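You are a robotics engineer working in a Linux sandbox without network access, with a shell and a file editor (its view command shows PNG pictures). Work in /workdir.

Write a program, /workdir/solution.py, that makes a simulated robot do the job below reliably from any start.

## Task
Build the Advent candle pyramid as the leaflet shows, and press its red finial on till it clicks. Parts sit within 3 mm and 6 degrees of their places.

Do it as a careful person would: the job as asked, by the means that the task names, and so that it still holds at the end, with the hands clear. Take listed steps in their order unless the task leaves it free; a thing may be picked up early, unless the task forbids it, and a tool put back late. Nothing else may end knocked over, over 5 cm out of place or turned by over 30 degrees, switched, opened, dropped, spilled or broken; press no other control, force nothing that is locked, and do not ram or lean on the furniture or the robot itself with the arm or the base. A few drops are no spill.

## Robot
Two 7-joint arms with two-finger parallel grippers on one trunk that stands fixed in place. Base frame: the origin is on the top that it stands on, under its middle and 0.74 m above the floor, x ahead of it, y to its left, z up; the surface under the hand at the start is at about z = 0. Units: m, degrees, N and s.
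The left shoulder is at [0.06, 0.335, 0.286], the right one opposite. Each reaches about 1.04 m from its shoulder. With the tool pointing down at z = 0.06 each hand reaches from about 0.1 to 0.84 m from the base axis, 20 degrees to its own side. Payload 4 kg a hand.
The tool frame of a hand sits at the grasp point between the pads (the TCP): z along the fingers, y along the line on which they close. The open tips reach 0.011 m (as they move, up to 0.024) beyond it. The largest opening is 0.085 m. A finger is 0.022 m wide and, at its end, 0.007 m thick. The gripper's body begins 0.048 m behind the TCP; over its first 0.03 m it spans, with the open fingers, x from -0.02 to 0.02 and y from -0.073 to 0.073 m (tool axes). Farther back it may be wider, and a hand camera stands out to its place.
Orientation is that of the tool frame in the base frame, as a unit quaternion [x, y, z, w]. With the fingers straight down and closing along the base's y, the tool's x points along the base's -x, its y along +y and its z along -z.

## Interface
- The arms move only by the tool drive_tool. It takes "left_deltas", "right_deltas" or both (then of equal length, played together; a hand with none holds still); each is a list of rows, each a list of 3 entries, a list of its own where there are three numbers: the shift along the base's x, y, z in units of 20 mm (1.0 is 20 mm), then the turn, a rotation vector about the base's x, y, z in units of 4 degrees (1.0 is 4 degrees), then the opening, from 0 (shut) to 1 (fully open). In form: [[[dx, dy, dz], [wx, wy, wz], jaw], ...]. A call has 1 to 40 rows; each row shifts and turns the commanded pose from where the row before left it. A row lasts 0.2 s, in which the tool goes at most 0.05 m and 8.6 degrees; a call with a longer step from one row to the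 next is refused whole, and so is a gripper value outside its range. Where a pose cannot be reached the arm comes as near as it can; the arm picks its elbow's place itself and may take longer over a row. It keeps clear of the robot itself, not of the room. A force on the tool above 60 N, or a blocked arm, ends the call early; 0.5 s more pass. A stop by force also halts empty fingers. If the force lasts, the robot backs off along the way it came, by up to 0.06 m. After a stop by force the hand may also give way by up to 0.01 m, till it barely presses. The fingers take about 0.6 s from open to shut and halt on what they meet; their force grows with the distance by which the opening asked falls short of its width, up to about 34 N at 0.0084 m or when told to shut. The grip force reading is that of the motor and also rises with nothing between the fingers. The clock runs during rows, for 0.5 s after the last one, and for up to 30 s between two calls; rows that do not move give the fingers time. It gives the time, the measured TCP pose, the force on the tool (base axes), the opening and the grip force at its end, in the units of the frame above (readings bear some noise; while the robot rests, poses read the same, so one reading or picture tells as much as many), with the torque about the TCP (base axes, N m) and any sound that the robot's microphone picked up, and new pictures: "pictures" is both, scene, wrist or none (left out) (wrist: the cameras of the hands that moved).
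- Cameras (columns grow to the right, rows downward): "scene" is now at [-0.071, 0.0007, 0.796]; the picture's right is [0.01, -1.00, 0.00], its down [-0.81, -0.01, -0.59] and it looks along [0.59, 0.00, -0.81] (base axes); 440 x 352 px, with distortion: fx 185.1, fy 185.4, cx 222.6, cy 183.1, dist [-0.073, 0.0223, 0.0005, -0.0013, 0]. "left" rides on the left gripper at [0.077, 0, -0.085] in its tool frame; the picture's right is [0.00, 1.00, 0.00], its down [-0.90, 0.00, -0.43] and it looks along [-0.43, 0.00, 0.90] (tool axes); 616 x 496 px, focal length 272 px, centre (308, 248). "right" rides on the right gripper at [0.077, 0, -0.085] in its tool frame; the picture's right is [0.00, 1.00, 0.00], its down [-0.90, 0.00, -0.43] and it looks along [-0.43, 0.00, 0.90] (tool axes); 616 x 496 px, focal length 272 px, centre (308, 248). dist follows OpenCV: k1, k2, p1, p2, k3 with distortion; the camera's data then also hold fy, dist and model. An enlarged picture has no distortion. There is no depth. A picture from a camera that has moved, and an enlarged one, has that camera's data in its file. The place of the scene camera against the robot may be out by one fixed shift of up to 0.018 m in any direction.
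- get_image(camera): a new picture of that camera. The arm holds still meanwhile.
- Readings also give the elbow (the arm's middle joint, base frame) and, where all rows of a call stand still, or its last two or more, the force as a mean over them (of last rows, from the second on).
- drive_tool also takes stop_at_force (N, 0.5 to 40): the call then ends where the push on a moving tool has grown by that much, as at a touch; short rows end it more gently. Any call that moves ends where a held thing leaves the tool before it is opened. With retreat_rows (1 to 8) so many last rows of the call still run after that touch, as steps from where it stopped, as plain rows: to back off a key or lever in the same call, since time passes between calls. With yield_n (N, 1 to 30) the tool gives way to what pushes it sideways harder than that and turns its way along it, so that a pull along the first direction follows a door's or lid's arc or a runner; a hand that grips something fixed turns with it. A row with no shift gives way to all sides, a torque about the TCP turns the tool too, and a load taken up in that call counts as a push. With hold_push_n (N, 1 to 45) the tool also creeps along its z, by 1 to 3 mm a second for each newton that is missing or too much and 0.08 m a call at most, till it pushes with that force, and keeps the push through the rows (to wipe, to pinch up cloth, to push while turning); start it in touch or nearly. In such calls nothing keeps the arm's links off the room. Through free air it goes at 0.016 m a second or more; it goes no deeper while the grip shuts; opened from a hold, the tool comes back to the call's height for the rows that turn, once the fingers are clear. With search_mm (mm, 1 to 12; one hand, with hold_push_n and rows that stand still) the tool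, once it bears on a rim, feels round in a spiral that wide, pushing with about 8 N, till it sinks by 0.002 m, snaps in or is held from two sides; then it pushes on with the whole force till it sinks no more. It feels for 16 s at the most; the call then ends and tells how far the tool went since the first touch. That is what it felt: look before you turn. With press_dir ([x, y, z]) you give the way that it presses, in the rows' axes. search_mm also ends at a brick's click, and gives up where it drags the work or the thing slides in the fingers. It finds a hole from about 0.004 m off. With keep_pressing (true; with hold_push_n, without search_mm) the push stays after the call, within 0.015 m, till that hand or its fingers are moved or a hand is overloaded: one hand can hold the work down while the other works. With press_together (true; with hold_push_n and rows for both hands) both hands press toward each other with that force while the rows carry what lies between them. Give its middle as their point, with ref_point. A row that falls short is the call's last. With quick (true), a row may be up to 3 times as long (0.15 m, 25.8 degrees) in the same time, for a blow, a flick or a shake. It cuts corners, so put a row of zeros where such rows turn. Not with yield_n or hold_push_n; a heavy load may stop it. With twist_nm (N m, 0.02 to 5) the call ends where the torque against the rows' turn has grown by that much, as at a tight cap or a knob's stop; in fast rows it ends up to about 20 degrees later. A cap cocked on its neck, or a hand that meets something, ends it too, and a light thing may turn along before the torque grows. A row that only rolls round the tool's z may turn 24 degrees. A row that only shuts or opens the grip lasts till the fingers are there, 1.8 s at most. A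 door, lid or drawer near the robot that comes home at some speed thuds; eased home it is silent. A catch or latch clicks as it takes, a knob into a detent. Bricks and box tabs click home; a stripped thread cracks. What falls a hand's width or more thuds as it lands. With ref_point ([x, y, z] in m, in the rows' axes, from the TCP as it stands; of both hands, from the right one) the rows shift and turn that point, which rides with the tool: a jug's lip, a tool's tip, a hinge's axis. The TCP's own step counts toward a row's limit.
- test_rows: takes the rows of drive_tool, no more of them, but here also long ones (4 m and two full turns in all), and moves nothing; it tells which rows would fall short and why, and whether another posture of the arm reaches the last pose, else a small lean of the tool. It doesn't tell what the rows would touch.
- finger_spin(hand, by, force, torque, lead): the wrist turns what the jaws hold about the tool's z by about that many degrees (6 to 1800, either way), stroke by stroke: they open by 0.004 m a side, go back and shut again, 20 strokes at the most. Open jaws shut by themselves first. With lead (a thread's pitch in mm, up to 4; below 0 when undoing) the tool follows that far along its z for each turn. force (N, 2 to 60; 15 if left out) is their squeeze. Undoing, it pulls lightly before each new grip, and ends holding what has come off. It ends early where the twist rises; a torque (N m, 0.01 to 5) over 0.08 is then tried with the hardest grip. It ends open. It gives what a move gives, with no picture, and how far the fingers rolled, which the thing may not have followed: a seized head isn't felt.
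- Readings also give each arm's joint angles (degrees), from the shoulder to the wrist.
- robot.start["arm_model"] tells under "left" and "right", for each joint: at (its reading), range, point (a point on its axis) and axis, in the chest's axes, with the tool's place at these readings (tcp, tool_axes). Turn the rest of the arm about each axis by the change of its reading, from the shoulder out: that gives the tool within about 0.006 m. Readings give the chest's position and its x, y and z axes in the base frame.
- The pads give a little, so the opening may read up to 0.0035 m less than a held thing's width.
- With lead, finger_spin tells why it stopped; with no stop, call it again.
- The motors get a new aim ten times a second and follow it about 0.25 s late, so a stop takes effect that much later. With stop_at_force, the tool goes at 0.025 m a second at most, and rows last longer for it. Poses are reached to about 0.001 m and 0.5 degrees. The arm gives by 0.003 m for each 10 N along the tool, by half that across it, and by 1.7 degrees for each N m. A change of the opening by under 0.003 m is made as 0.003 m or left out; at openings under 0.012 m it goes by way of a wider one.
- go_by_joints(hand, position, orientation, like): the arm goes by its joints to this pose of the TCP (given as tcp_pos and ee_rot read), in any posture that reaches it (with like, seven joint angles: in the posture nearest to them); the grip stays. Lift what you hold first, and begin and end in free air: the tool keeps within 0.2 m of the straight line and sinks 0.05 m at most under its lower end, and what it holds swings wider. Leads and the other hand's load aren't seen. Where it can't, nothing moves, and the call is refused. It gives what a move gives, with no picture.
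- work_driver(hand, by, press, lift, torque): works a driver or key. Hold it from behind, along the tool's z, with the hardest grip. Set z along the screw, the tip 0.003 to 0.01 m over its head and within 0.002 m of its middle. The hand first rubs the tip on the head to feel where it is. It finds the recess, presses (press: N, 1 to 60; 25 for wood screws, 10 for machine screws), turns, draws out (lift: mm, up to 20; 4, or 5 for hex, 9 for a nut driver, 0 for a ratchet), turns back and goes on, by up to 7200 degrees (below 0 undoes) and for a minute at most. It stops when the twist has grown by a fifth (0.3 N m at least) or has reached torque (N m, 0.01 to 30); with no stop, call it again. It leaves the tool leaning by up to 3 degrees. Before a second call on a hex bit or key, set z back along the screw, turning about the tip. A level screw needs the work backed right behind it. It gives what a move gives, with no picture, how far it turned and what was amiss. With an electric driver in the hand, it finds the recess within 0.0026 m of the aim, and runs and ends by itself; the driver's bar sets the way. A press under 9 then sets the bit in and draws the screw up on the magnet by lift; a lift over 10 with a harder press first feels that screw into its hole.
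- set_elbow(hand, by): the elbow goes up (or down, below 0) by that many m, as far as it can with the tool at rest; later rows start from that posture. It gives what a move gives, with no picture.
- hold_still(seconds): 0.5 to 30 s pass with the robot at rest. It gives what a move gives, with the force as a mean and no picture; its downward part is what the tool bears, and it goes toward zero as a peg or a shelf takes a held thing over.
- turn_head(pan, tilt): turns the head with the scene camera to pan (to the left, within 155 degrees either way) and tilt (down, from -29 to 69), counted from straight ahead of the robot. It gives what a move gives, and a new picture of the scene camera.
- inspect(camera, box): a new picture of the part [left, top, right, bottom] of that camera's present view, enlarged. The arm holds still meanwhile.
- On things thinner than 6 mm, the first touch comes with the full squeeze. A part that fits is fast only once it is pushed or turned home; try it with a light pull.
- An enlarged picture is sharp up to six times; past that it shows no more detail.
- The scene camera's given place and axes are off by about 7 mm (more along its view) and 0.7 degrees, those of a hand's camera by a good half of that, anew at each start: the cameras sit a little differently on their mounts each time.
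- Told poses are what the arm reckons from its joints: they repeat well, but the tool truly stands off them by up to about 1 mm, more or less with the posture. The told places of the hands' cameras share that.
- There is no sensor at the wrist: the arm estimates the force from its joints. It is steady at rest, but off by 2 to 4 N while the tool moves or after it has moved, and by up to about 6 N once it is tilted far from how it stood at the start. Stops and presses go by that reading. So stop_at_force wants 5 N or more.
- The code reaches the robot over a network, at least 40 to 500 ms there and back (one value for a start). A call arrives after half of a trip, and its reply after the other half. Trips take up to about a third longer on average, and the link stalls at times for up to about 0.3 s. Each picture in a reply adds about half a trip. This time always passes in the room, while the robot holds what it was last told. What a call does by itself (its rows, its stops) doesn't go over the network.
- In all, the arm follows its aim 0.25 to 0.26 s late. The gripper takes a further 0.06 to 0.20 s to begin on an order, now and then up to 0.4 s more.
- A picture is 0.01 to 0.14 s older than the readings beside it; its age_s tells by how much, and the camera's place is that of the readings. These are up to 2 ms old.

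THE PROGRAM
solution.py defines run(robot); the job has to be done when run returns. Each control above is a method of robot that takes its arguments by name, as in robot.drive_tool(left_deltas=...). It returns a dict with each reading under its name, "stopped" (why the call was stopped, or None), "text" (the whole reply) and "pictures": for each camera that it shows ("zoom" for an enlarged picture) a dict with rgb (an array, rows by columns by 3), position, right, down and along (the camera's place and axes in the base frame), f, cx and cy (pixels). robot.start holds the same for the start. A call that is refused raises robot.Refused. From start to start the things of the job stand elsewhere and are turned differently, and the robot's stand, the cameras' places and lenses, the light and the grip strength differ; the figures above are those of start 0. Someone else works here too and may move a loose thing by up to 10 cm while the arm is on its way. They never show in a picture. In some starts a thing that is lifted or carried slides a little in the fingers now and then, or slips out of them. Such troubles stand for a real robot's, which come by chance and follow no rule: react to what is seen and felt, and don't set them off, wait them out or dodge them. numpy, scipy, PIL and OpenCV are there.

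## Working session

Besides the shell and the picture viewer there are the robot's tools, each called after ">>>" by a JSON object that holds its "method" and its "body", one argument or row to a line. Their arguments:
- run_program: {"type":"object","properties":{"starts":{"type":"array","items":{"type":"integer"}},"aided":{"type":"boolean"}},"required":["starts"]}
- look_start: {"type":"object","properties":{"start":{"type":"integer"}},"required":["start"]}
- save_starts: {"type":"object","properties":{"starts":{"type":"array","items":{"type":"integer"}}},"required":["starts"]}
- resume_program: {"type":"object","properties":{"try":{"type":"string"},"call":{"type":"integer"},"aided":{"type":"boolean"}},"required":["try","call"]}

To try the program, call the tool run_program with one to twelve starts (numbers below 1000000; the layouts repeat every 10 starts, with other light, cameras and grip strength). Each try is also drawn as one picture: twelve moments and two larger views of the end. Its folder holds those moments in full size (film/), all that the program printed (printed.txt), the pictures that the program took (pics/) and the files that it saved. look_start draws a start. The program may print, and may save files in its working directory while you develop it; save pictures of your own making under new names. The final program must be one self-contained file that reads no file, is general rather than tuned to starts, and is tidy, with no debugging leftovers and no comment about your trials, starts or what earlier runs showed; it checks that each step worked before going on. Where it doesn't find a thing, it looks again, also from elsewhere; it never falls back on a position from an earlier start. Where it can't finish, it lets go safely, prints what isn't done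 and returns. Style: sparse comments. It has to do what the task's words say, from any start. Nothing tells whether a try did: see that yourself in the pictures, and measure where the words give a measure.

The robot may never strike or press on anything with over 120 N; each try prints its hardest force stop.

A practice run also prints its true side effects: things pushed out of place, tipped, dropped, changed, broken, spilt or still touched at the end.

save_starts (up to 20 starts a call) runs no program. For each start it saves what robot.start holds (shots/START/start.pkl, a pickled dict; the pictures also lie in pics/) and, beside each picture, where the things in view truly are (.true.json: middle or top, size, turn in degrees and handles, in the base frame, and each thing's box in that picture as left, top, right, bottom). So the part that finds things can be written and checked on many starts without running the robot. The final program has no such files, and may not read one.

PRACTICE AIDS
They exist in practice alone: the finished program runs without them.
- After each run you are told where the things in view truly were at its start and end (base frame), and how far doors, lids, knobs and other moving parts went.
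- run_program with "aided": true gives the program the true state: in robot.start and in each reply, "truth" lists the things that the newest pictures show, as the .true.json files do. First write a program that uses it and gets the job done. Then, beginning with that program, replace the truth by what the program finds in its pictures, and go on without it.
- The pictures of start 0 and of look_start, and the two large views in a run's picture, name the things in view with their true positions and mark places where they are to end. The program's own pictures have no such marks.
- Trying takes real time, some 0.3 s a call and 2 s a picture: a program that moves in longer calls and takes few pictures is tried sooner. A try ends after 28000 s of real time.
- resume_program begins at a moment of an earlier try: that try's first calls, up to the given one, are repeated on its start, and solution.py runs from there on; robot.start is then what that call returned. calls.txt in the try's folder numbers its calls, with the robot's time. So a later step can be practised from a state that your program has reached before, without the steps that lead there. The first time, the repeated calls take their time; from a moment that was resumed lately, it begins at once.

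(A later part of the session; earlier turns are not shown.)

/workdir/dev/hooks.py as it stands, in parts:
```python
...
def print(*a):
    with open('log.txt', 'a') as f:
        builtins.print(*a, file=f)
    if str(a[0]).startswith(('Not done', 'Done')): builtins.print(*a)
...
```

```bash
cd /workdir && cat dev/job_v1.py
```

```text
# ---------------------------------------------------------------- the job

class Job:
    def __init__(self, robot):
        self.hands = [Hand(robot, "left"), Hand(robot, "right")]
        self.active, self.base, self.parts = None, None, []

    # ------------------------------------------------------------ moving about

    def cloud(self, without=()):
        return np.concatenate([np.zeros((0, 3))] + [apply(p.T, p.kind.shape.cloud) for p in self.parts if p not in without])

    def travel(self, hand, goal, yaw):
        """Rises till the way is clear, crosses over while turning, and comes down."""
        start, boxes, cloud = hand.aim, hand.boxes(), self.cloud([hand.part])
        n = int(max(dist(start[:2, 3], goal[:2, 3]) / 20, abs(yaw - hand.yaw) / 15)) + 1
        way = [tool(start[:3, 3] + (goal - start)[:3, 3] * k / n, hand.yaw + (yaw - hand.yaw) * k / n) for k in range(n + 1)]
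        floor = BASE_TOP + 15 + boxes[:, 1, 2].max()
        low = lambda T, z: frame((*T[:2, 3], max(z, T[2, 3])), T[:3, :3])
        z = next((z for z in np.arange(floor, 400, 10) if all(clearance(boxes, low(T, z), cloud) > 14 for T in way)), 400)
        hand.yaw = yaw
        stopped = hand.go(*[low(T, z) for T in way], goal)
        if stopped or dist(hand.p, goal[:3, 3]) > 4:
            raise Trouble(f"the {hand.name} hand did not get there: {stopped}")

    def move(self, hand, p, yaw):
        self.travel(hand, tool(p, yaw), yaw)

    def use(self, hand):
        for other in self.hands:
            if other is not hand and self.active is not hand:
                self.move(other, (450, 400 * other.side, 300), 120 * other.side)
        self.active = hand
        return hand

    def best_yaw(self, hand, yaws, pose, gap, without):
        boxes, cloud = hand_boxes(gap), self.cloud(without)
        yaws = [y for y in yaws if hand.can_turn_to(y)]
        if not yaws:
            raise Trouble("the wrist cannot turn that far")
        return max(yaws, key=lambda y: min(clearance(boxes, pose(y), cloud), 14) - abs(y - 180 * hand.side) / 40)

    # ------------------------------------------------------------ finding things

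    def find_base(self, hand, view):
        T, rim = search([view], BASE_RIM, [upright(480, 0, BASE_TOP)], grid(260, 4), 4)
        T, holes = search([view], BASE, spun(T, range(-45, 45, 3)), grid(8, 2), 2)
        return T if rim > 0.45 and holes > 0.3 else None

    def calibrate(self, hand):
        """Finds how the camera truly sits on the hand, from the base's holes seen from several sides."""
        seen = []

        def misfit(x):
            T, mount, out = upright(x[6], x[7], BASE_TOP, x[8]), screw(x), []
            for view, spot, uv in seen:
                view.T, X = view.told @ mount, apply(T, spot)
                out.append((view.project(X) - uv) / view.scale(X))
            return np.append(out, x[:6] * [0.03, 0.03, 0.03, 0.3, 0.3, 0.3])

        for yaw, rise, back, aside in ((45, 190, 0, 0), (90, 110, 50, 0), (135, 170, 30, -60), (180, 90, 50, 0),
                                       (180, 190, 0, 60), (260, 100, 50, 0), (225, 150, 0, 0)):
            yaw *= hand.side
            self.move(hand, self.base[:3, 3] + [*(polar(back, yaw) + polar(aside, yaw + 90)), rise], yaw)
            view = hand.look(self.base[:3, 3], 190)
            T, score = search([view], BASE, spun(self.base, (-2, 0, 2)), grid(16, 1.5), 1.5, hand.hidden)
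            T, share = fit([view], BASE, T, (9, 9, 9, 2, 2, 5), hidden=hand.hidden)
            for *spot, r in BASE_HOLES:
                U, good = fit([view], hole(r), T @ frame(spot), (1, 1, 0, 0, 0, 0), (1.0, 0.8), hand.hidden)
                uv = view.project(U[:3, 3])
                if good > 0.65 and view.shows(uv, 15):
                    seen.append((view, spot, uv))
            best = least_squares(misfit, [0] * 6 + [*self.base[:2, 3], yaw_of(self.base)], loss="soft_l1", f_scale=0.2)
            hand.mount, self.base = screw(best.x), upright(*best.x[6:8], BASE_TOP, best.x[8])
        print('cal', hand.name, round(score, 2), round(share, 2), len(seen), best.x.round(2), np.sqrt(np.mean(best.fun ** 2)).round(3))

    def survey(self, hand):
        s, views = hand.side, []
        for x, y, yaw in ((490, 400, 180), (500, 200, 20)):
            self.move(hand, (x, s * y, 300), s * yaw)
            views.append(hand.look())
        corner, far_corner = (290, min(110 * s, 540 * s)), (680, max(110 * s, 540 * s))
        return [(score, Part(kind, T)) for kind in KINDS for T, score in sweep(views, kind, corner, far_corner)]

    def take_stock(self, sightings):
        for score, part in sorted(sightings, key=lambda s: -s[0]):
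            kind = part.kind
            free = all(dist(part.T[:2, 3], p.T[:2, 3]) > max(kind.radius, p.kind.radius) + 5 for p in self.parts)
            if score > 0.4 and free and sum(p.kind is kind for p in self.parts) < kind.count:
                self.parts.append(part)
        print('found', len(self.parts), ' '.join('%s %.2f' % (p.kind.name[:3], s) for s, p in sorted(sightings, key=lambda s: -s[0]) if p in self.parts))

    def measure(self, hand, part, radius=7):
        """Looks at a standing part from where the hand is, and corrects its pose."""
        kind = part.kind
        view = hand.look(part.at(kind.height / 2), 2 * kind.radius + 0.45 * kind.height + 2 * radius + 8)
        yaws = {TURNTABLE: range(-60, 60, 3), CROSS: range(-6, 7), FAN: range(-6, 7)}.get(kind, [0])
        T, score = search([view], kind.shape, spun(part.T, yaws), grid(radius, 1), 1, hand.hidden)
        T, share = fit([view], kind.shape, T, (3, 3, 0.1, 0.1, 0.1, 3 if len(yaws) > 1 else 0), hidden=hand.hidden)
        print(' measure', kind.name, T[:3, 3], 'moved', T[:3, 3] - part.T[:3, 3], 'tilt %.1f yaw %.1f score %.2f share %.2f' % (tilt_of(T), yaw_of(T), score, share))
        keep(view, kind.name + '_measure', pose=T, tool=hand.T, gap=hand.gap)
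        if score < 0.25:
            raise Trouble(f"the {kind.name} is not where it was")
        part.T = T
        return view

    def check_grip(self, hand):
        """Looks at the held part and corrects its pose in the fingers."""
        kind = hand.part.kind
        view = hand.look(apply(hand.T @ hand.grip, (0, 0, kind.height / 2)), 2 * kind.radius + 0.55 * kind.height + 16)
        view.T = LENS @ hand.mount
        spins = range(-14, 15, 2) if kind in (TURNTABLE, CROSS, FAN) else [0]
        G, score = search([view], kind.shape, spun(hand.grip, spins), np.zeros((1, 3)), 1, hand.hidden)
        G, share = fit([view], kind.shape, G, (0.02, 1, 3, 0.1, 1, 3 if len(spins) > 1 else 0), hidden=hand.hidden)
        if kind is SINGER:
            face = facing(view, G)
            G = G if face is None else face
        d = G @ inv(hand.grip)
        print(' grip', G[:3, 3], 'moved', G[:3, 3] - hand.grip[:3, 3], Rotation.from_matrix(d[:3, :3]).as_rotvec(degrees=True), 'score %.2f share %.2f gap %.1f' % (score, share, hand.gap))
        keep(view, kind.name + '_grip', pose=G, before=hand.grip, gap=hand.gap)
        hand.grip = frame((0, G[1, 3] - hand.grip[1, 3], 0)) @ hand.grip @ upright(0, 0, 0, yaw_of(inv(hand.grip) @ G))

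    # ------------------------------------------------------------ handling parts

    def pick(self, hand, part, goal):
        kind, opening = part.kind, part.kind.width + 14
        grasp = lambda yaw: tool(part.at(kind.tip + reach(kind.width)), yaw)
        hover = lambda yaw: frame((0, 0, max(kind.height - kind.tip + 15, 45))) @ grasp(yaw)
        if kind is CROSS:
            yaws = yaw_of(part.T) + np.arange(-315, 360, 90)
        else:
            yaws = np.arange(-270, 271, 15)
        yaw = self.best_yaw(hand, yaws, grasp, opening, [part])
        hand.jaw = opening / 85
        self.travel(hand, hover(yaw), yaw)
        view = self.measure(hand, part)
        if kind is SINGER:
            face = facing(view, part.T)
            if face is None:
                raise Trouble("no face")
            part.T = face
            change = yaw_of(goal) - yaw_of(face)
            yaws = [y for y in np.arange(-270, 271, 10) if abs(wrap(y + 180 - yaw_of(face))) <= 45
                    and any(hand.can_turn_to(y + change + k - 10) and hand.can_turn_to(y + change + k + 10) for k in (-360, 0, 360))]
            yaw = self.best_yaw(hand, yaws, grasp, opening, [part])
        elif kind is CROSS:
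            yaw += wrap(yaw_of(part.T) + 45 - yaw, 90)
        hand.go(hover(yaw), frame((0, 0, 12)) @ grasp(yaw), step=20, rest=0)
        if hand.go(grasp(yaw), step=4, rest=0, stop_at_force=10):
            raise Trouble(f"the fingers met something beside the {kind.name}")
        hand.open_to(0, rest=2)
        print(' closed yaw %.0f gap %.1f' % (yaw, hand.gap), hand.force, 'off', hand.p - grasp(yaw)[:3, 3])
        if abs(hand.gap - kind.width) > 5:
            raise Trouble(f"the fingers did not close on the {kind.name}")
        hand.part, hand.grip = part, inv(hand.T) @ part.T
        self.check_grip(hand)
        hand.shift((0, 0, 20), step=7, rest=0)

    def place(self, hand, goal, mark, lift=50):
        part, kind = hand.part, hand.part.kind
        offset = yaw_of(goal @ inv(hand.grip) @ frame(R=DOWN))
        yaws = offset + np.arange(-360, 361, kind.period or 15)
        seated = lambda yaw: goal @ upright(0, 0, 0, yaw - offset) @ inv(hand.grip)
        yaw = self.best_yaw(hand, yaws, seated, kind.width + 10, [part])
        above = frame((0, 0, max(lift, kind.gates[0] + 20))) @ seated(yaw)
        self.travel(hand, above @ frame((-kind.aside[0], kind.aside[1] * hand.side, 0)), yaw)

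        view = hand.look(goal[:3, 3], 190 if kind is CROSS else 50)
        T, score = search([view], mark, spun(goal, range(-3, 4) if kind is CROSS else [0]), grid(6, 0.7), 0.7, hand.hidden)
        T, share = fit([view], mark, T, (3, 3, 0.1, 0, 0, 3 if kind is CROSS else 0), hidden=hand.hidden)
        print(' seat yaw %.0f' % yaw, T[:3, 3], 'moved', T[:3, 3] - goal[:3, 3], 'score %.2f share %.2f' % (score, share))
        keep(view, kind.name + '_seat', pose=T, tool=hand.T, gap=hand.gap, grip=hand.grip)
        if score < 0.25:
            raise Trouble(f"the seat of the {kind.name} is not where it was")
        goal = T
        if any(kind.aside):
            hand.go(above)
        self.check_grip(hand)
        if kind.period:
            spin = yaw_of(goal @ inv(hand.grip) @ frame(R=DOWN))
            yaw += wrap(spin - yaw, kind.period)
        offset = yaw_of(goal @ inv(hand.grip) @ frame(R=DOWN))

        hand.go(frame((0, 0, kind.gates[0] + 5)) @ seated(yaw), step=15, rest=0)
        self.insert(hand, goal[:3, 3])
        part.T, part.seated = goal @ upright(0, 0, 0, yaw - offset), True
        hand.part = None
        hand.open_to(kind.width + 12, rest=2)
        hand.shift((0, 0, max(kind.height - kind.tip + 15, 45)), step=12)
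        self.measure(hand, part, 3)

    def insert(self, hand, seat):
        """Lowers the held part onto its seat. Where it catches, it is lifted and tried a little to the side."""
        kind, foot = hand.part.kind, hand.grip[:3, 3]
        height = lambda: apply(hand.T, foot)[2] - seat[2]
        for gate, end in zip(kind.gates, [g + 2.5 for g in kind.gates[1:]] + [-1.5]):
            for aside in [(0, 0, 0)] + circle(1.2, 6, 0):
                hand.bring(foot, seat + aside + [0, 0, gate + 2.5])
                before = apply(hand.T, foot) - seat
                stopped = hand.bring(foot, seat + aside + [0, 0, end], stop_at_force=12)
                print(' insert gate', gate, before, '->', apply(hand.T, foot) - seat, hand.force, bool(stopped))
                if not stopped or height() < (6 if kind is FINIAL else 2.5):
                    break
                keep(hand.look(), kind.name + '_stuck')
                hand.shift((0, 0, gate + 2.5 - height()), step=4, rest=0)
            else:
                raise Trouble(f"the {kind.name} did not go in")

    def press(self, hand, part):
        hand.open_to(0)
        finger, top = (0, 3.5, reach(0)), part.at(part.kind.height)
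        hand.bring(finger, top + [0, 0, 12], step=10)
        hand.bring(finger, top + [0, 0, 7])
        rest = hand.force[2]
        while not hand.clicked and hand.force[2] - rest < 50 and apply(hand.T, finger)[2] > top[2] - 8:
            hand.shift((0, 0, -1.5), rest=0)
            print(' press', apply(hand.T, finger) - top, hand.force)
        print(' clicked', hand.clicked, list(hand.reply))
        hand.shift((0, 0, 45), step=6)
        hand.open_to(30)
        self.measure(hand, part)

    def put(self, kind, goal, mark):
        part = min((p for p in self.parts if p.kind is kind and not p.seated), key=lambda p: dist(p.T[:2, 3], goal[:2, 3]))
        print(kind.name, 't', self.hands[0].reply['time'], self.hands[1].reply['time'])
        hand = self.use(self.hands[0] if part.T[1, 3] > self.base[1, 3] else self.hands[1])
        self.pick(hand, part, goal)
        self.place(hand, goal, mark)
        return part

    def build(self):
        for hand in self.hands:
            if self.base is None:
                self.base = self.find_base(hand, View(hand.picture, hand.p, hand.mount))
        sightings = []
        for hand in self.hands:
            self.use(hand)
            self.calibrate(hand)
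            sightings += self.survey(hand)
        self.take_stock(sightings)
        on_base = lambda r, a, z=0: self.base @ upright(*polar(r, a), z)
        level = lambda part, r, a, z: upright(*apply(part.T, (*polar(r, a), z)), yaw_of(part.T) + a)
        holders = [self.put(HOLDER, on_base(80, a), hole(4.3)) for a in (45, 135, -45, -135)]
        turntable = self.put(TURNTABLE, on_base(0, 0), hole(3.5))
        for a in (0, 120, 240):
            self.put(SINGER, level(turntable, 32, a, 11), hole(3.5))
        for holder in holders[::-1]:
            self.put(CANDLE, level(holder, 0, 0, 4), CUP)
        for a in (90, 0, 180, -90):
            self.put(PILLAR, on_base(68, a), hole(4.3))
        shaft = self.put(SHAFT, level(turntable, 0, 0, 31), HUB)
        self.put(CROSS, on_base(0, 0, 120), POSTS)
        fan = self.put(FAN, on_base(0, 0, 142.7) @ upright(0, 0, 0, 90), SPINDLE)
        finial = self.put(FINIAL, level(fan, 0, 0, 27.5), CAP)
        self.press(self.active, finial)
        h = self.active
        for yaw in (90, 180):
            self.move(h, self.base[:3, 3] + [*polar(60, yaw + 180), 270], yaw)
            keep(h.look(self.base[:3, 3] + [0, 0, 110], 260), 'final', base=self.base)
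        self.move(self.active, (450, 300 * self.active.side, 320), 180 * self.active.side)
        print('Done')


def run(robot):
    job = Job(spy(robot))
    try:
        job.build()
    except Trouble as trouble:
        print("Not done:", trouble)
        h = job.active
        keep(h.look(), 'end', tool=h.T, grip=h.grip, gap=h.gap)
```

View /workdir/start0/pics/000_scene.png

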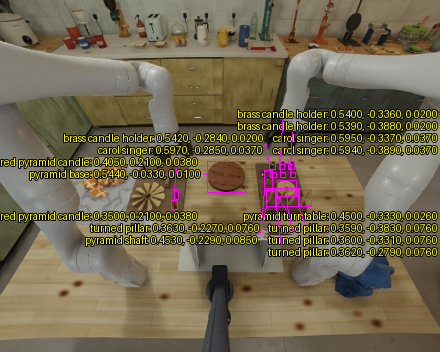

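```bash
cd /workdir && ls && ls runs | tail -30 && ls runs/019_start2 | head -30 && ls v | head -80 && cat dev/hand_v1.py | sed -n 1,140p
```

```text
build.sh
dev
pics
runs
shots
solution.py
start0
v
010_start0
010_start3
011_start0
012_start0
013_start0
013_start15
013_start2
013_start8
014_start1
015_start1
016_start1
017_start0
017_start2
017_start3
017_start4
018_start3
019_start1
019_start10
019_start14
019_start2
019_start21
019_start3
019_start33
019_start5
019_start6
019_start7
019_start8
019_start9
020_start14
020_start3
040_holder_measure.pkl
044_holder_grip.pkl
047_holder_seat.pkl
048_holder_grip.pkl
052_holder_stuck.pkl
056_holder_stuck.pkl
062_holder_measure.pkl
064_holder_measure.pkl
068_holder_grip.pkl
071_holder_seat.pkl
072_holder_grip.pkl
078_holder_measure.pkl
080_holder_measure.pkl
084_holder_grip.pkl
087_holder_seat.pkl
088_holder_grip.pkl
094_holder_measure.pkl
096_holder_measure.pkl
100_holder_grip.pkl
103_holder_seat.pkl
104_holder_grip.pkl
110_holder_measure.pkl
112_turntable_measure.pkl
116_turntable_grip.pkl
119_turntable_seat.pkl
121_turntable_grip.pkl
127_turntable_measure.pkl
129_singer_measure.pkl
133_singer_grip.pkl
136_singer_seat.pkl
a.png
b.png
leaf0.png
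scenes.png
sv.png
t.png


# ---------------------------------------------------------------- hands

def reach(gap):
    """How far the fingertips stand out beyond the TCP."""
    return np.interp(gap, (16, 35, 60, 85), (24.3, 23, 19, 11))


def hand_boxes(gap):
    """The hand as boxes (low corner, high corner) in the tool frame."""
    g, t = gap / 2, reach(gap)
    fingers = np.array([[(-11, g, t - 40), (11, g + 14, t)], [(-20, g, t - 75), (20, g + 38, t - 39)]])
    body = [[(-20, -73, -95), (20, 73, -48)], [(-58, -40, -300), (40, 40, -78)],
            [(40, -21, -135), (100, 21, -82)], [(40, -35, -300), (85, 35, -125)]]
    return np.concatenate([fingers, np.sort(fingers * [1, -1, 1], 1), body])


def clearance(boxes, T, cloud):
    X = apply(inv(T), cloud)[:, None]
    return np.linalg.norm(np.maximum(np.maximum(boxes[:, 0] - X, X - boxes[:, 1]), 0), axis=2).min(initial=100)


def tool(p, yaw):
    return frame(p, turn(z=yaw) @ DOWN)


class Hand:
    def __init__(self, robot, name):
        self.robot, self.name = robot, name
        self.side = 1 if name == "left" else -1
        self.jaw, self.yaw, self.mount = 1.0, 0.0, np.eye(4)
        self.part, self.grip, self.clicked = None, None, False
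        self.read(robot.start)
        self.aim = self.T.copy()
        self.picture = robot.start["pictures"][name]

    def read(self, reply):
        get = lambda key: np.array(reply[f"{self.name}_{key}"])
        self.T = frame(1000 * get("tcp_pos"), Rotation.from_quat(get("ee_rot")).as_matrix())
        self.yaw += wrap(yaw_of(self.T @ frame(R=DOWN)) - self.yaw)
        self.force, self.gap = get("contact_force"), 1000 * float(get("finger_gap"))
        self.clicked = self.clicked or "snap" in reply["text"]
        self.reply = reply

    @property
    def p(self):
        return self.T[:3, 3].copy()

    def can_turn_to(self, yaw):
        return -20 <= self.side * yaw <= 300

    def drive(self, rows, **options):
        """Plays rows, and keeps track of the pose that the arm was last told to hold."""
        for first in range(0, len(rows), 40):
            batch, aims = rows[first:first + 40], [self.aim]
            self.read(self.robot.drive_tool(**{self.name + "_deltas": batch}, **options))
            for shift, spin, _ in np.repeat(np.array(batch, object), 20, 0):
                aims.append(frame(aims[-1][:3, 3] + shift, turn(*np.divide(spin, 5)) @ aims[-1][:3, :3]))
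            stopped = self.reply["stopped"]
            aim = min(aims, key=lambda T: dist(T[:3, 3], self.p)) if stopped else aims[-1]
            off = Rotation.from_matrix(self.T[:3, :3] @ aim[:3, :3].T).as_rotvec(degrees=True)
            k = 1.0 if dist(self.p, aim[:3, 3]) > 5 or np.linalg.norm(off) > 3 else 0.08
            self.aim = frame(aim[:3, 3] + k * (self.p - aim[:3, 3]), turn(*k * off) @ aim[:3, :3])
            if stopped:
                break
        if self.part and self.gap < self.part.kind.width - 3:
            raise Trouble(f"the {self.part.kind.name} slipped out")
        return stopped

    def go(self, *poses, step=40.0, rest=1, **options):
        rows, at = [], self.aim
        for T in poses:
            shift = T[:3, 3] - at[:3, 3]
            spin = Rotation.from_matrix(T[:3, :3] @ at[:3, :3].T).as_rotvec(degrees=True)
            n = int(np.ceil(max(np.linalg.norm(shift) / step, np.linalg.norm(spin) / 8) - 1e-6))
            rows += [[(shift / n / 20).tolist(), (spin / n / 4).tolist(), self.jaw] for _ in range(n)]
            at = T
        return self.drive(rows + [[[0, 0, 0], [0, 0, 0], self.jaw]] * rest, **options)

    def shift(self, by, **options):
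        return self.go(frame(by) @ self.aim, **options)

    def bring(self, point, spot, step=3.0, **options):
        """Shifts the tool so that a point that rides with it comes to a spot."""
        return self.go(frame(spot - self.T[:3, :3] @ point, self.aim[:3, :3]), step=step, rest=0, **options)

    def open_to(self, gap, rest=1):
        self.jaw = float(np.clip(gap / 85, 0, 1))
        return self.drive([[[0, 0, 0], [0, 0, 0], self.jaw]] * (1 + rest))

    def boxes(self, gap=None):
        boxes = hand_boxes(max(self.gap, 85 * self.jaw) if gap is None else gap)
        if self.part:
            X = apply(self.grip, self.part.kind.shape.cloud)
            boxes = np.concatenate([boxes, [[X.min(0), X.max(0)]]])
        return boxes

    def hidden(self, X, view):
        """Which points the fingers hide from the hand's camera."""
        to_tool = LENS @ self.mount @ inv(view.T)
        eye = apply(to_tool, view.eye)
        t = (hand_boxes(self.gap + 1)[:5, :, None] - eye) / (apply(to_tool, X) - eye + 1e-9)
        return (t.min(1).max(2) < np.minimum(t.max(1).min(2), 1)).any(0)

    def look(self, at=None, width=None):
        """A picture, enlarged so as to show about this width round a point."""
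        picture = self.picture
        if at is not None:
            d = apply(inv(self.T @ LENS @ self.mount), at)
            size = np.array(picture["rgb"].shape[1::-1])
            half = np.clip(width * picture["f"] / d[2] / size[1], 1 / 6, 1) * size / 2
            mid = np.clip([picture["cx"], picture["cy"]] + picture["f"] * d[:2] / d[2], half, size - half)
            box = [int(round(x)) for x in (*(mid - half), *(mid + half))]
            if half[0] < 0.45 * size[0]:
                return View(self.robot.inspect(camera=self.name, box=box)["pictures"]["zoom"], self.p, self.mount)
        return View(self.robot.get_image(camera=self.name)["pictures"][self.name], self.p, self.mount)
```

View /workdir/v/leaf0.png

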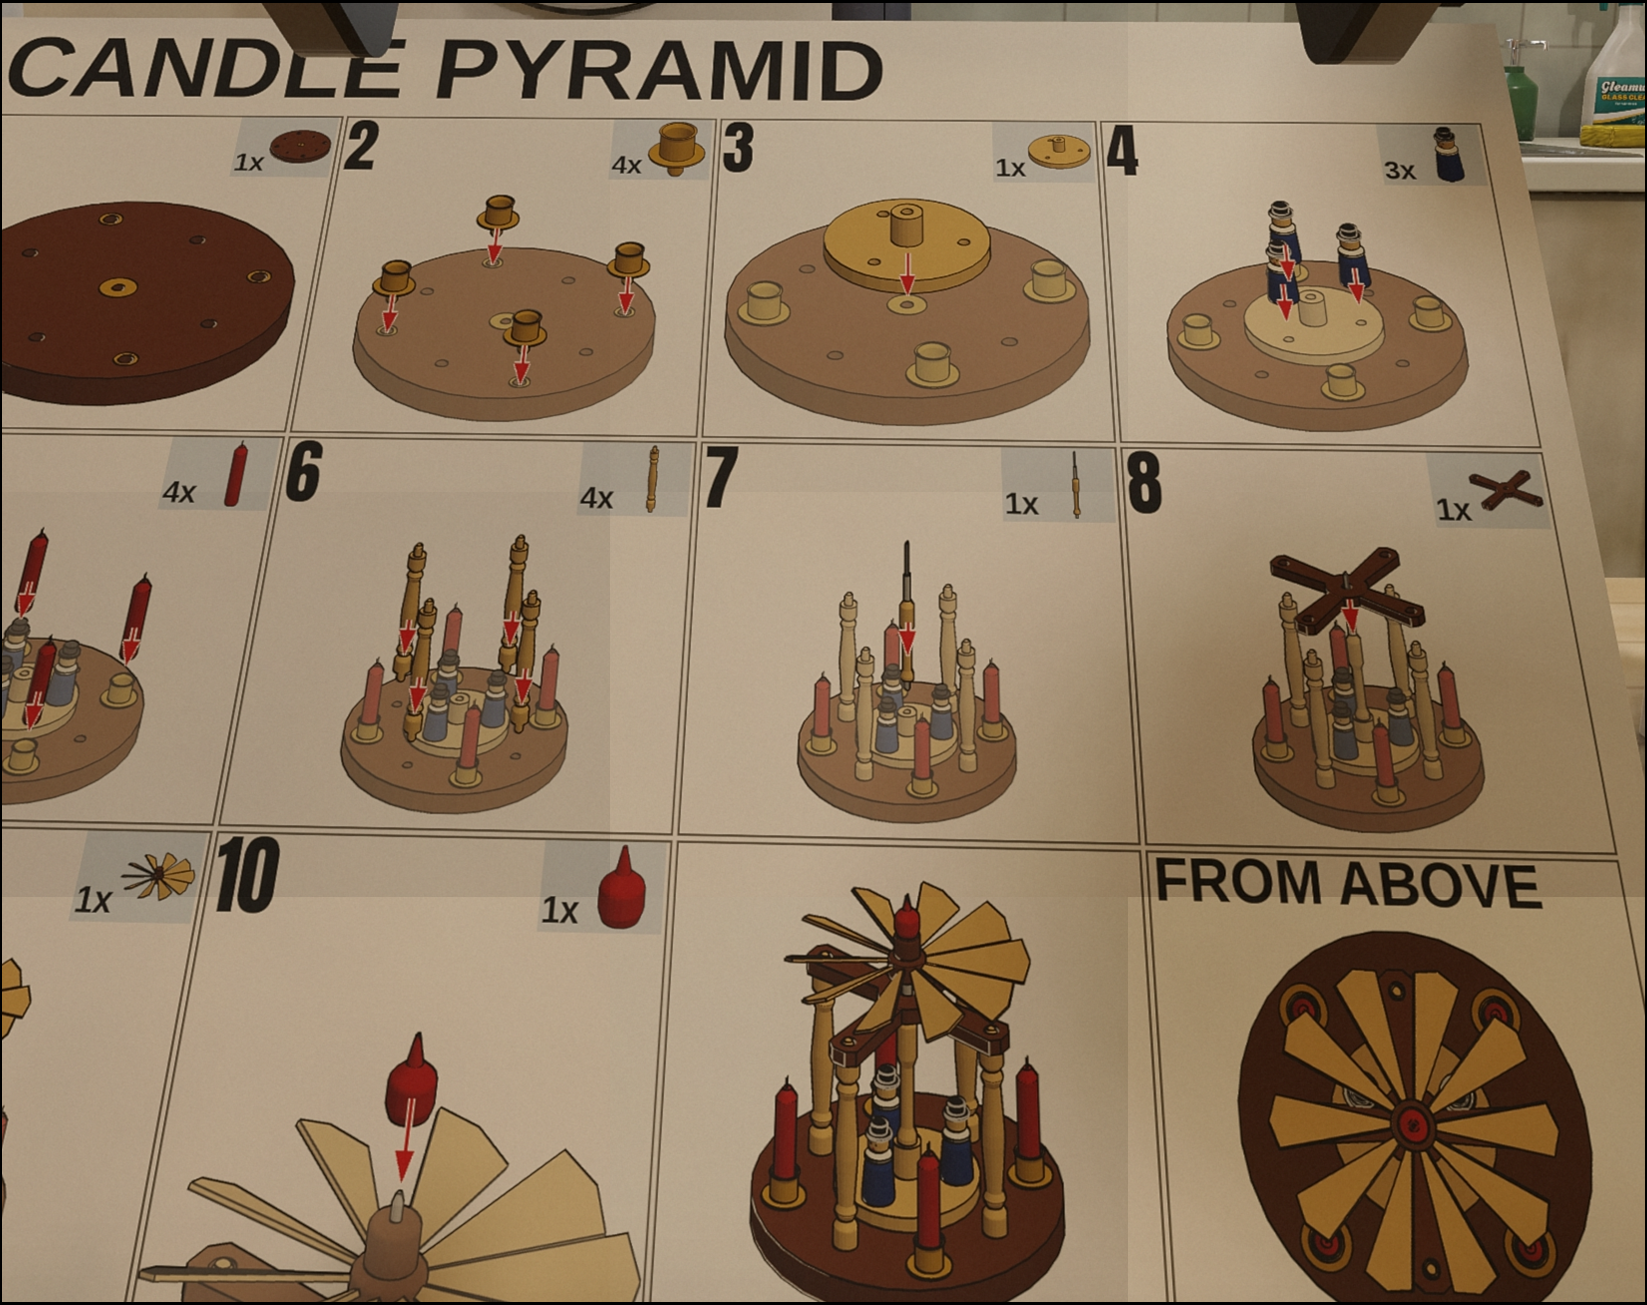

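```bash
cd /workdir && ls runs/019_start2 | grep -v pkl; ls runs/019_start2/pics | head -40; cat dev/show.py; cat dev/tools.py; cat dev/calls.py; tail -5 runs/019_start21/log.txt; ls runs/019_start2/film
```

```text
calls.txt
film
film.png
log.txt
pics
printed.txt
solution.py
000_left.json
000_left.png
000_right.json
000_right.png
000_scene.json
000_scene.png
004_zoom.json
004_zoom.png
007_zoom.json
007_zoom.png
009_zoom.json
009_zoom.png
012_zoom.json
012_zoom.png
014_zoom.json
014_zoom.png
017_zoom.json
017_zoom.png
019_zoom.json
019_zoom.png
022_left.json
022_left.png
025_left.json
025_left.png
030_zoom.json
030_zoom.png
032_zoom.json
032_zoom.png
035_zoom.json
035_zoom.png
037_zoom.json
037_zoom.png
040_zoom.json
040_zoom.png
042_zoom.json
042_zoom.png
045_zoom.json
045_zoom.png
048_right.json
048_right.png
import sys, glob, os; sys.path.insert(0,'/workdir/dev')
from tools import *
g=loadmod('dev/core.py','dev/shapes.py','dev/hand.py')
globals().update(g)
K={k.name:k for k in KINDS}
MARK=dict(holder=hole(4.3),turntable=hole(3.5),singer=hole(3.5),candle=CUP,pillar=hole(4.3),shaft=HUB,cross=POSTS,fan=SPINDLE,finial=CAP)
def picture(f,k=1):
    v=load(g,f); n=os.path.basename(f)[:-4].split('_')
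    items=[]
    if 'pose' in v.extra and n[1] in K: items=[(MARK[n[1]] if n[2]=='seat' else K[n[1]].shape,v.extra['pose'])]
    v.rgb=255*(v.rgb/255)**.8
    return draw(g,v,items,k=k,label='_'.join(n))
if __name__=='__main__':
    run=glob.glob('/workdir/runs/%03d_*'%int(sys.argv[1].split(':')[0])+(sys.argv[1].split(':')[1] if ':' in sys.argv[1] else ''))[0]
    fs=[f for p in sys.argv[2:] for f in sorted(glob.glob(f'{run}/*{p}*.pkl'))]
    cols=2 if len(fs)<=4 else 3 if len(fs)<=9 else 4
    k=min(1,1300/cols/616)
    ims=[picture(f,k) for f in fs]
    cv2.imwrite('/workdir/v/sv.png',vcat([cat(ims[i:i+cols]) for i in range(0,len(ims),cols)]))
import pickle, sys, cv2, numpy as np
np.set_printoptions(precision=2, suppress=True, linewidth=200)
def loadmod(*files):
    g = {}
    exec(''.join(open('/workdir/' + f).read() for f in files), g)
    return g
def load(g, f):
    d = pickle.load(open(f if f.endswith('.pkl') else f + '.pkl', 'rb'))
    T = d['T']
    if 'png' in d: d['rgb'] = cv2.imdecode(d.pop('png'), 1)
    v = g['View'](dict(right=T[:3, 0], down=T[:3, 1], along=T[:3, 2], position=T[:3, 3] / 1000, f=d['f'], cx=d['centre'][0] + .5, cy=d['centre'][1] + .5, rgb=d['rgb']), np.zeros(3), np.eye(4))
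    v.T = T; v.told = d.get('told')
    v.extra = d
    return v
def rectify(v, axis, z0, z1, w, k, t=None):
    a = np.array([axis[0], axis[1], 0.])
    n = a - v.eye; n[2] = 0; n /= np.linalg.norm(n)
    if t is None: t = np.array([n[1], -n[0], 0])
    s = np.arange(-w * k, w * k) / k; z = np.arange(z1 * k, z0 * k, -1) / k
    X = a + s[None, :, None] * t + z[:, None, None] * np.array([0, 0, 1.])
    im = cv2.remap(v.rgb, v.project(X).astype('f4'), None, cv2.INTER_CUBIC)[..., ::-1]
    im = np.clip(255 * (np.maximum(im, 0) / 255.) ** 0.75, 0, 255).astype('u1').copy()
    for zi in range(z0, z1):
        if zi % (5 if k > 5 else 10) == 0:
            y = int((z1 - zi) * k); cv2.line(im, (0, y), (20 if zi % 10 == 0 else 10, y), (255, 255, 0), 1)
            if zi % 10 == 0: cv2.putText(im, str(zi), (22, y + 4), 0, 0.4, (255, 255, 0), 1)
    for si in range(-w, w + 1):
        if si % (5 if k > 5 else 10) == 0:
            x = int((si + w) * k); cv2.line(im, (x, 0), (x, 24 if si == 0 else 10), (255, 255, 0), 1); cv2.line(im, (x, im.shape[0] - (24 if si == 0 else 10)), (x, im.shape[0]), (255, 255, 0), 1)
    return im
def cat(ims):
    H = max(i.shape[0] for i in ims)
    return np.hstack([np.pad(i, ((0, H - i.shape[0]), (0, 4), (0, 0))) for i in ims])
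def vcat(ims):
    W = max(i.shape[1] for i in ims)
    return np.vstack([np.pad(i, ((0, 4), (0, W - i.shape[1]), (0, 0))) for i in ims])
def draw(g, v, items, k=1, hidden=None, label=None):
    im = cv2.resize(v.rgb.astype('u1')[..., ::-1], None, fx=k, fy=k, interpolation=cv2.INTER_CUBIC).copy()
    for shape, T in items:
        _, uv, _ = g['outline'](v, shape, T, hidden=hidden)
        for p in (uv + .5) * k - .5:
            cv2.circle(im, tuple(np.round(np.clip(p, -1e4, 1e4) * 16).astype(int).tolist()), 12, (0, 255, 0), -1, cv2.LINE_AA, 4)
    if label: cv2.putText(im, label, (4, 16), 0, 0.5, (255, 255, 0), 1)
    return im
import pickle, numpy as np
from scipy.spatial.transform import Rotation as Ro
np.set_printoptions(precision=2, suppress=True, linewidth=200)
def calls(d):
    out=[]
    with open(d+'/calls.pk','rb') as f:
        while True:
            try: out.append(pickle.load(f))
            except EOFError: return out
def track(d,hand):
    C=calls(d); r=C[0][3]
    p=1000*np.array(r[hand+'_tcp_pos']); R=Ro.from_quat(r[hand+'_ee_rot']); out=[]
    for n,name,kw,r in C[1:]:
        rows=kw.get(hand+'_deltas')
        if not rows: continue
        p0=p
        for s,w,j in rows: p=p+20*np.array(s); R=Ro.from_rotvec(4*np.array(w),degrees=True)*R
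        m=1000*np.array(r[hand+'_tcp_pos'])
        out.append(dict(n=n,d=p-p0,e=m-p,er=(Ro.from_quat(r[hand+'_ee_rot'])*R.inv()).as_rotvec(degrees=True),m=m,stopped=r['stopped'],opt={k:v for k,v in kw.items() if 'deltas' not in k},F=np.array(r[hand+'_contact_force']),r=r))
    return out
 measure singer [ 589.26 -388.21   16.02] moved [-0.74 -0.21  0.02] tilt 0.1 yaw 0.0 score 0.70 share 0.81
 closed yaw -170 gap 18.0 [ 0.7 -0.7  4.1] off [ 0.11 -0.47 -0.48]
 grip [ 0.06  0.05 47.33] moved [0.   0.64 0.14] [0.06 0.56 1.31] score 0.49 share 0.70 gap 18.0
   [159 drive_tool] stopped in row 6 (right hand): the held thing left the tool; the commanded pose is now the measured one
Not done: the singer slipped out
00_0s.png
01_28s.png
02_65s.png
03_122s.png
04_154s.png
05_192s.png
06_244s.png
07_306s.png
08_382s.png
09_532s.png
10_658s.png
11_782s.png
```

```bash
cd /workdir && python3 -c "
import cv2,numpy as np,glob
d='runs/019_start2/pics/'
fs=sorted(glob.glob(d+'0[2-5]*_left.png')+glob.glob(d+'0[2-5]*_right.png'))
print(fs)
ims=[cv2.imread(f) for f in fs[:4]]
cv2.imwrite('v/a.png',np.vstack([np.hstack(ims[:2]),np.hstack(ims[2:4])]))
a=[cv2.imread(sorted(glob.glob('runs/019_start%d/pics/*_right.png'%s))[-1]) for s in (21,33)]
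cv2.imwrite('v/b.png',np.hstack(a))
"; tail -22 runs/019_start21/printed.txt | cut -c1-250
```

```text
['runs/019_start2/pics/022_left.png', 'runs/019_start2/pics/025_left.png', 'runs/019_start2/pics/048_right.png', 'runs/019_start2/pics/051_right.png']
Not done: the singer slipped out
```

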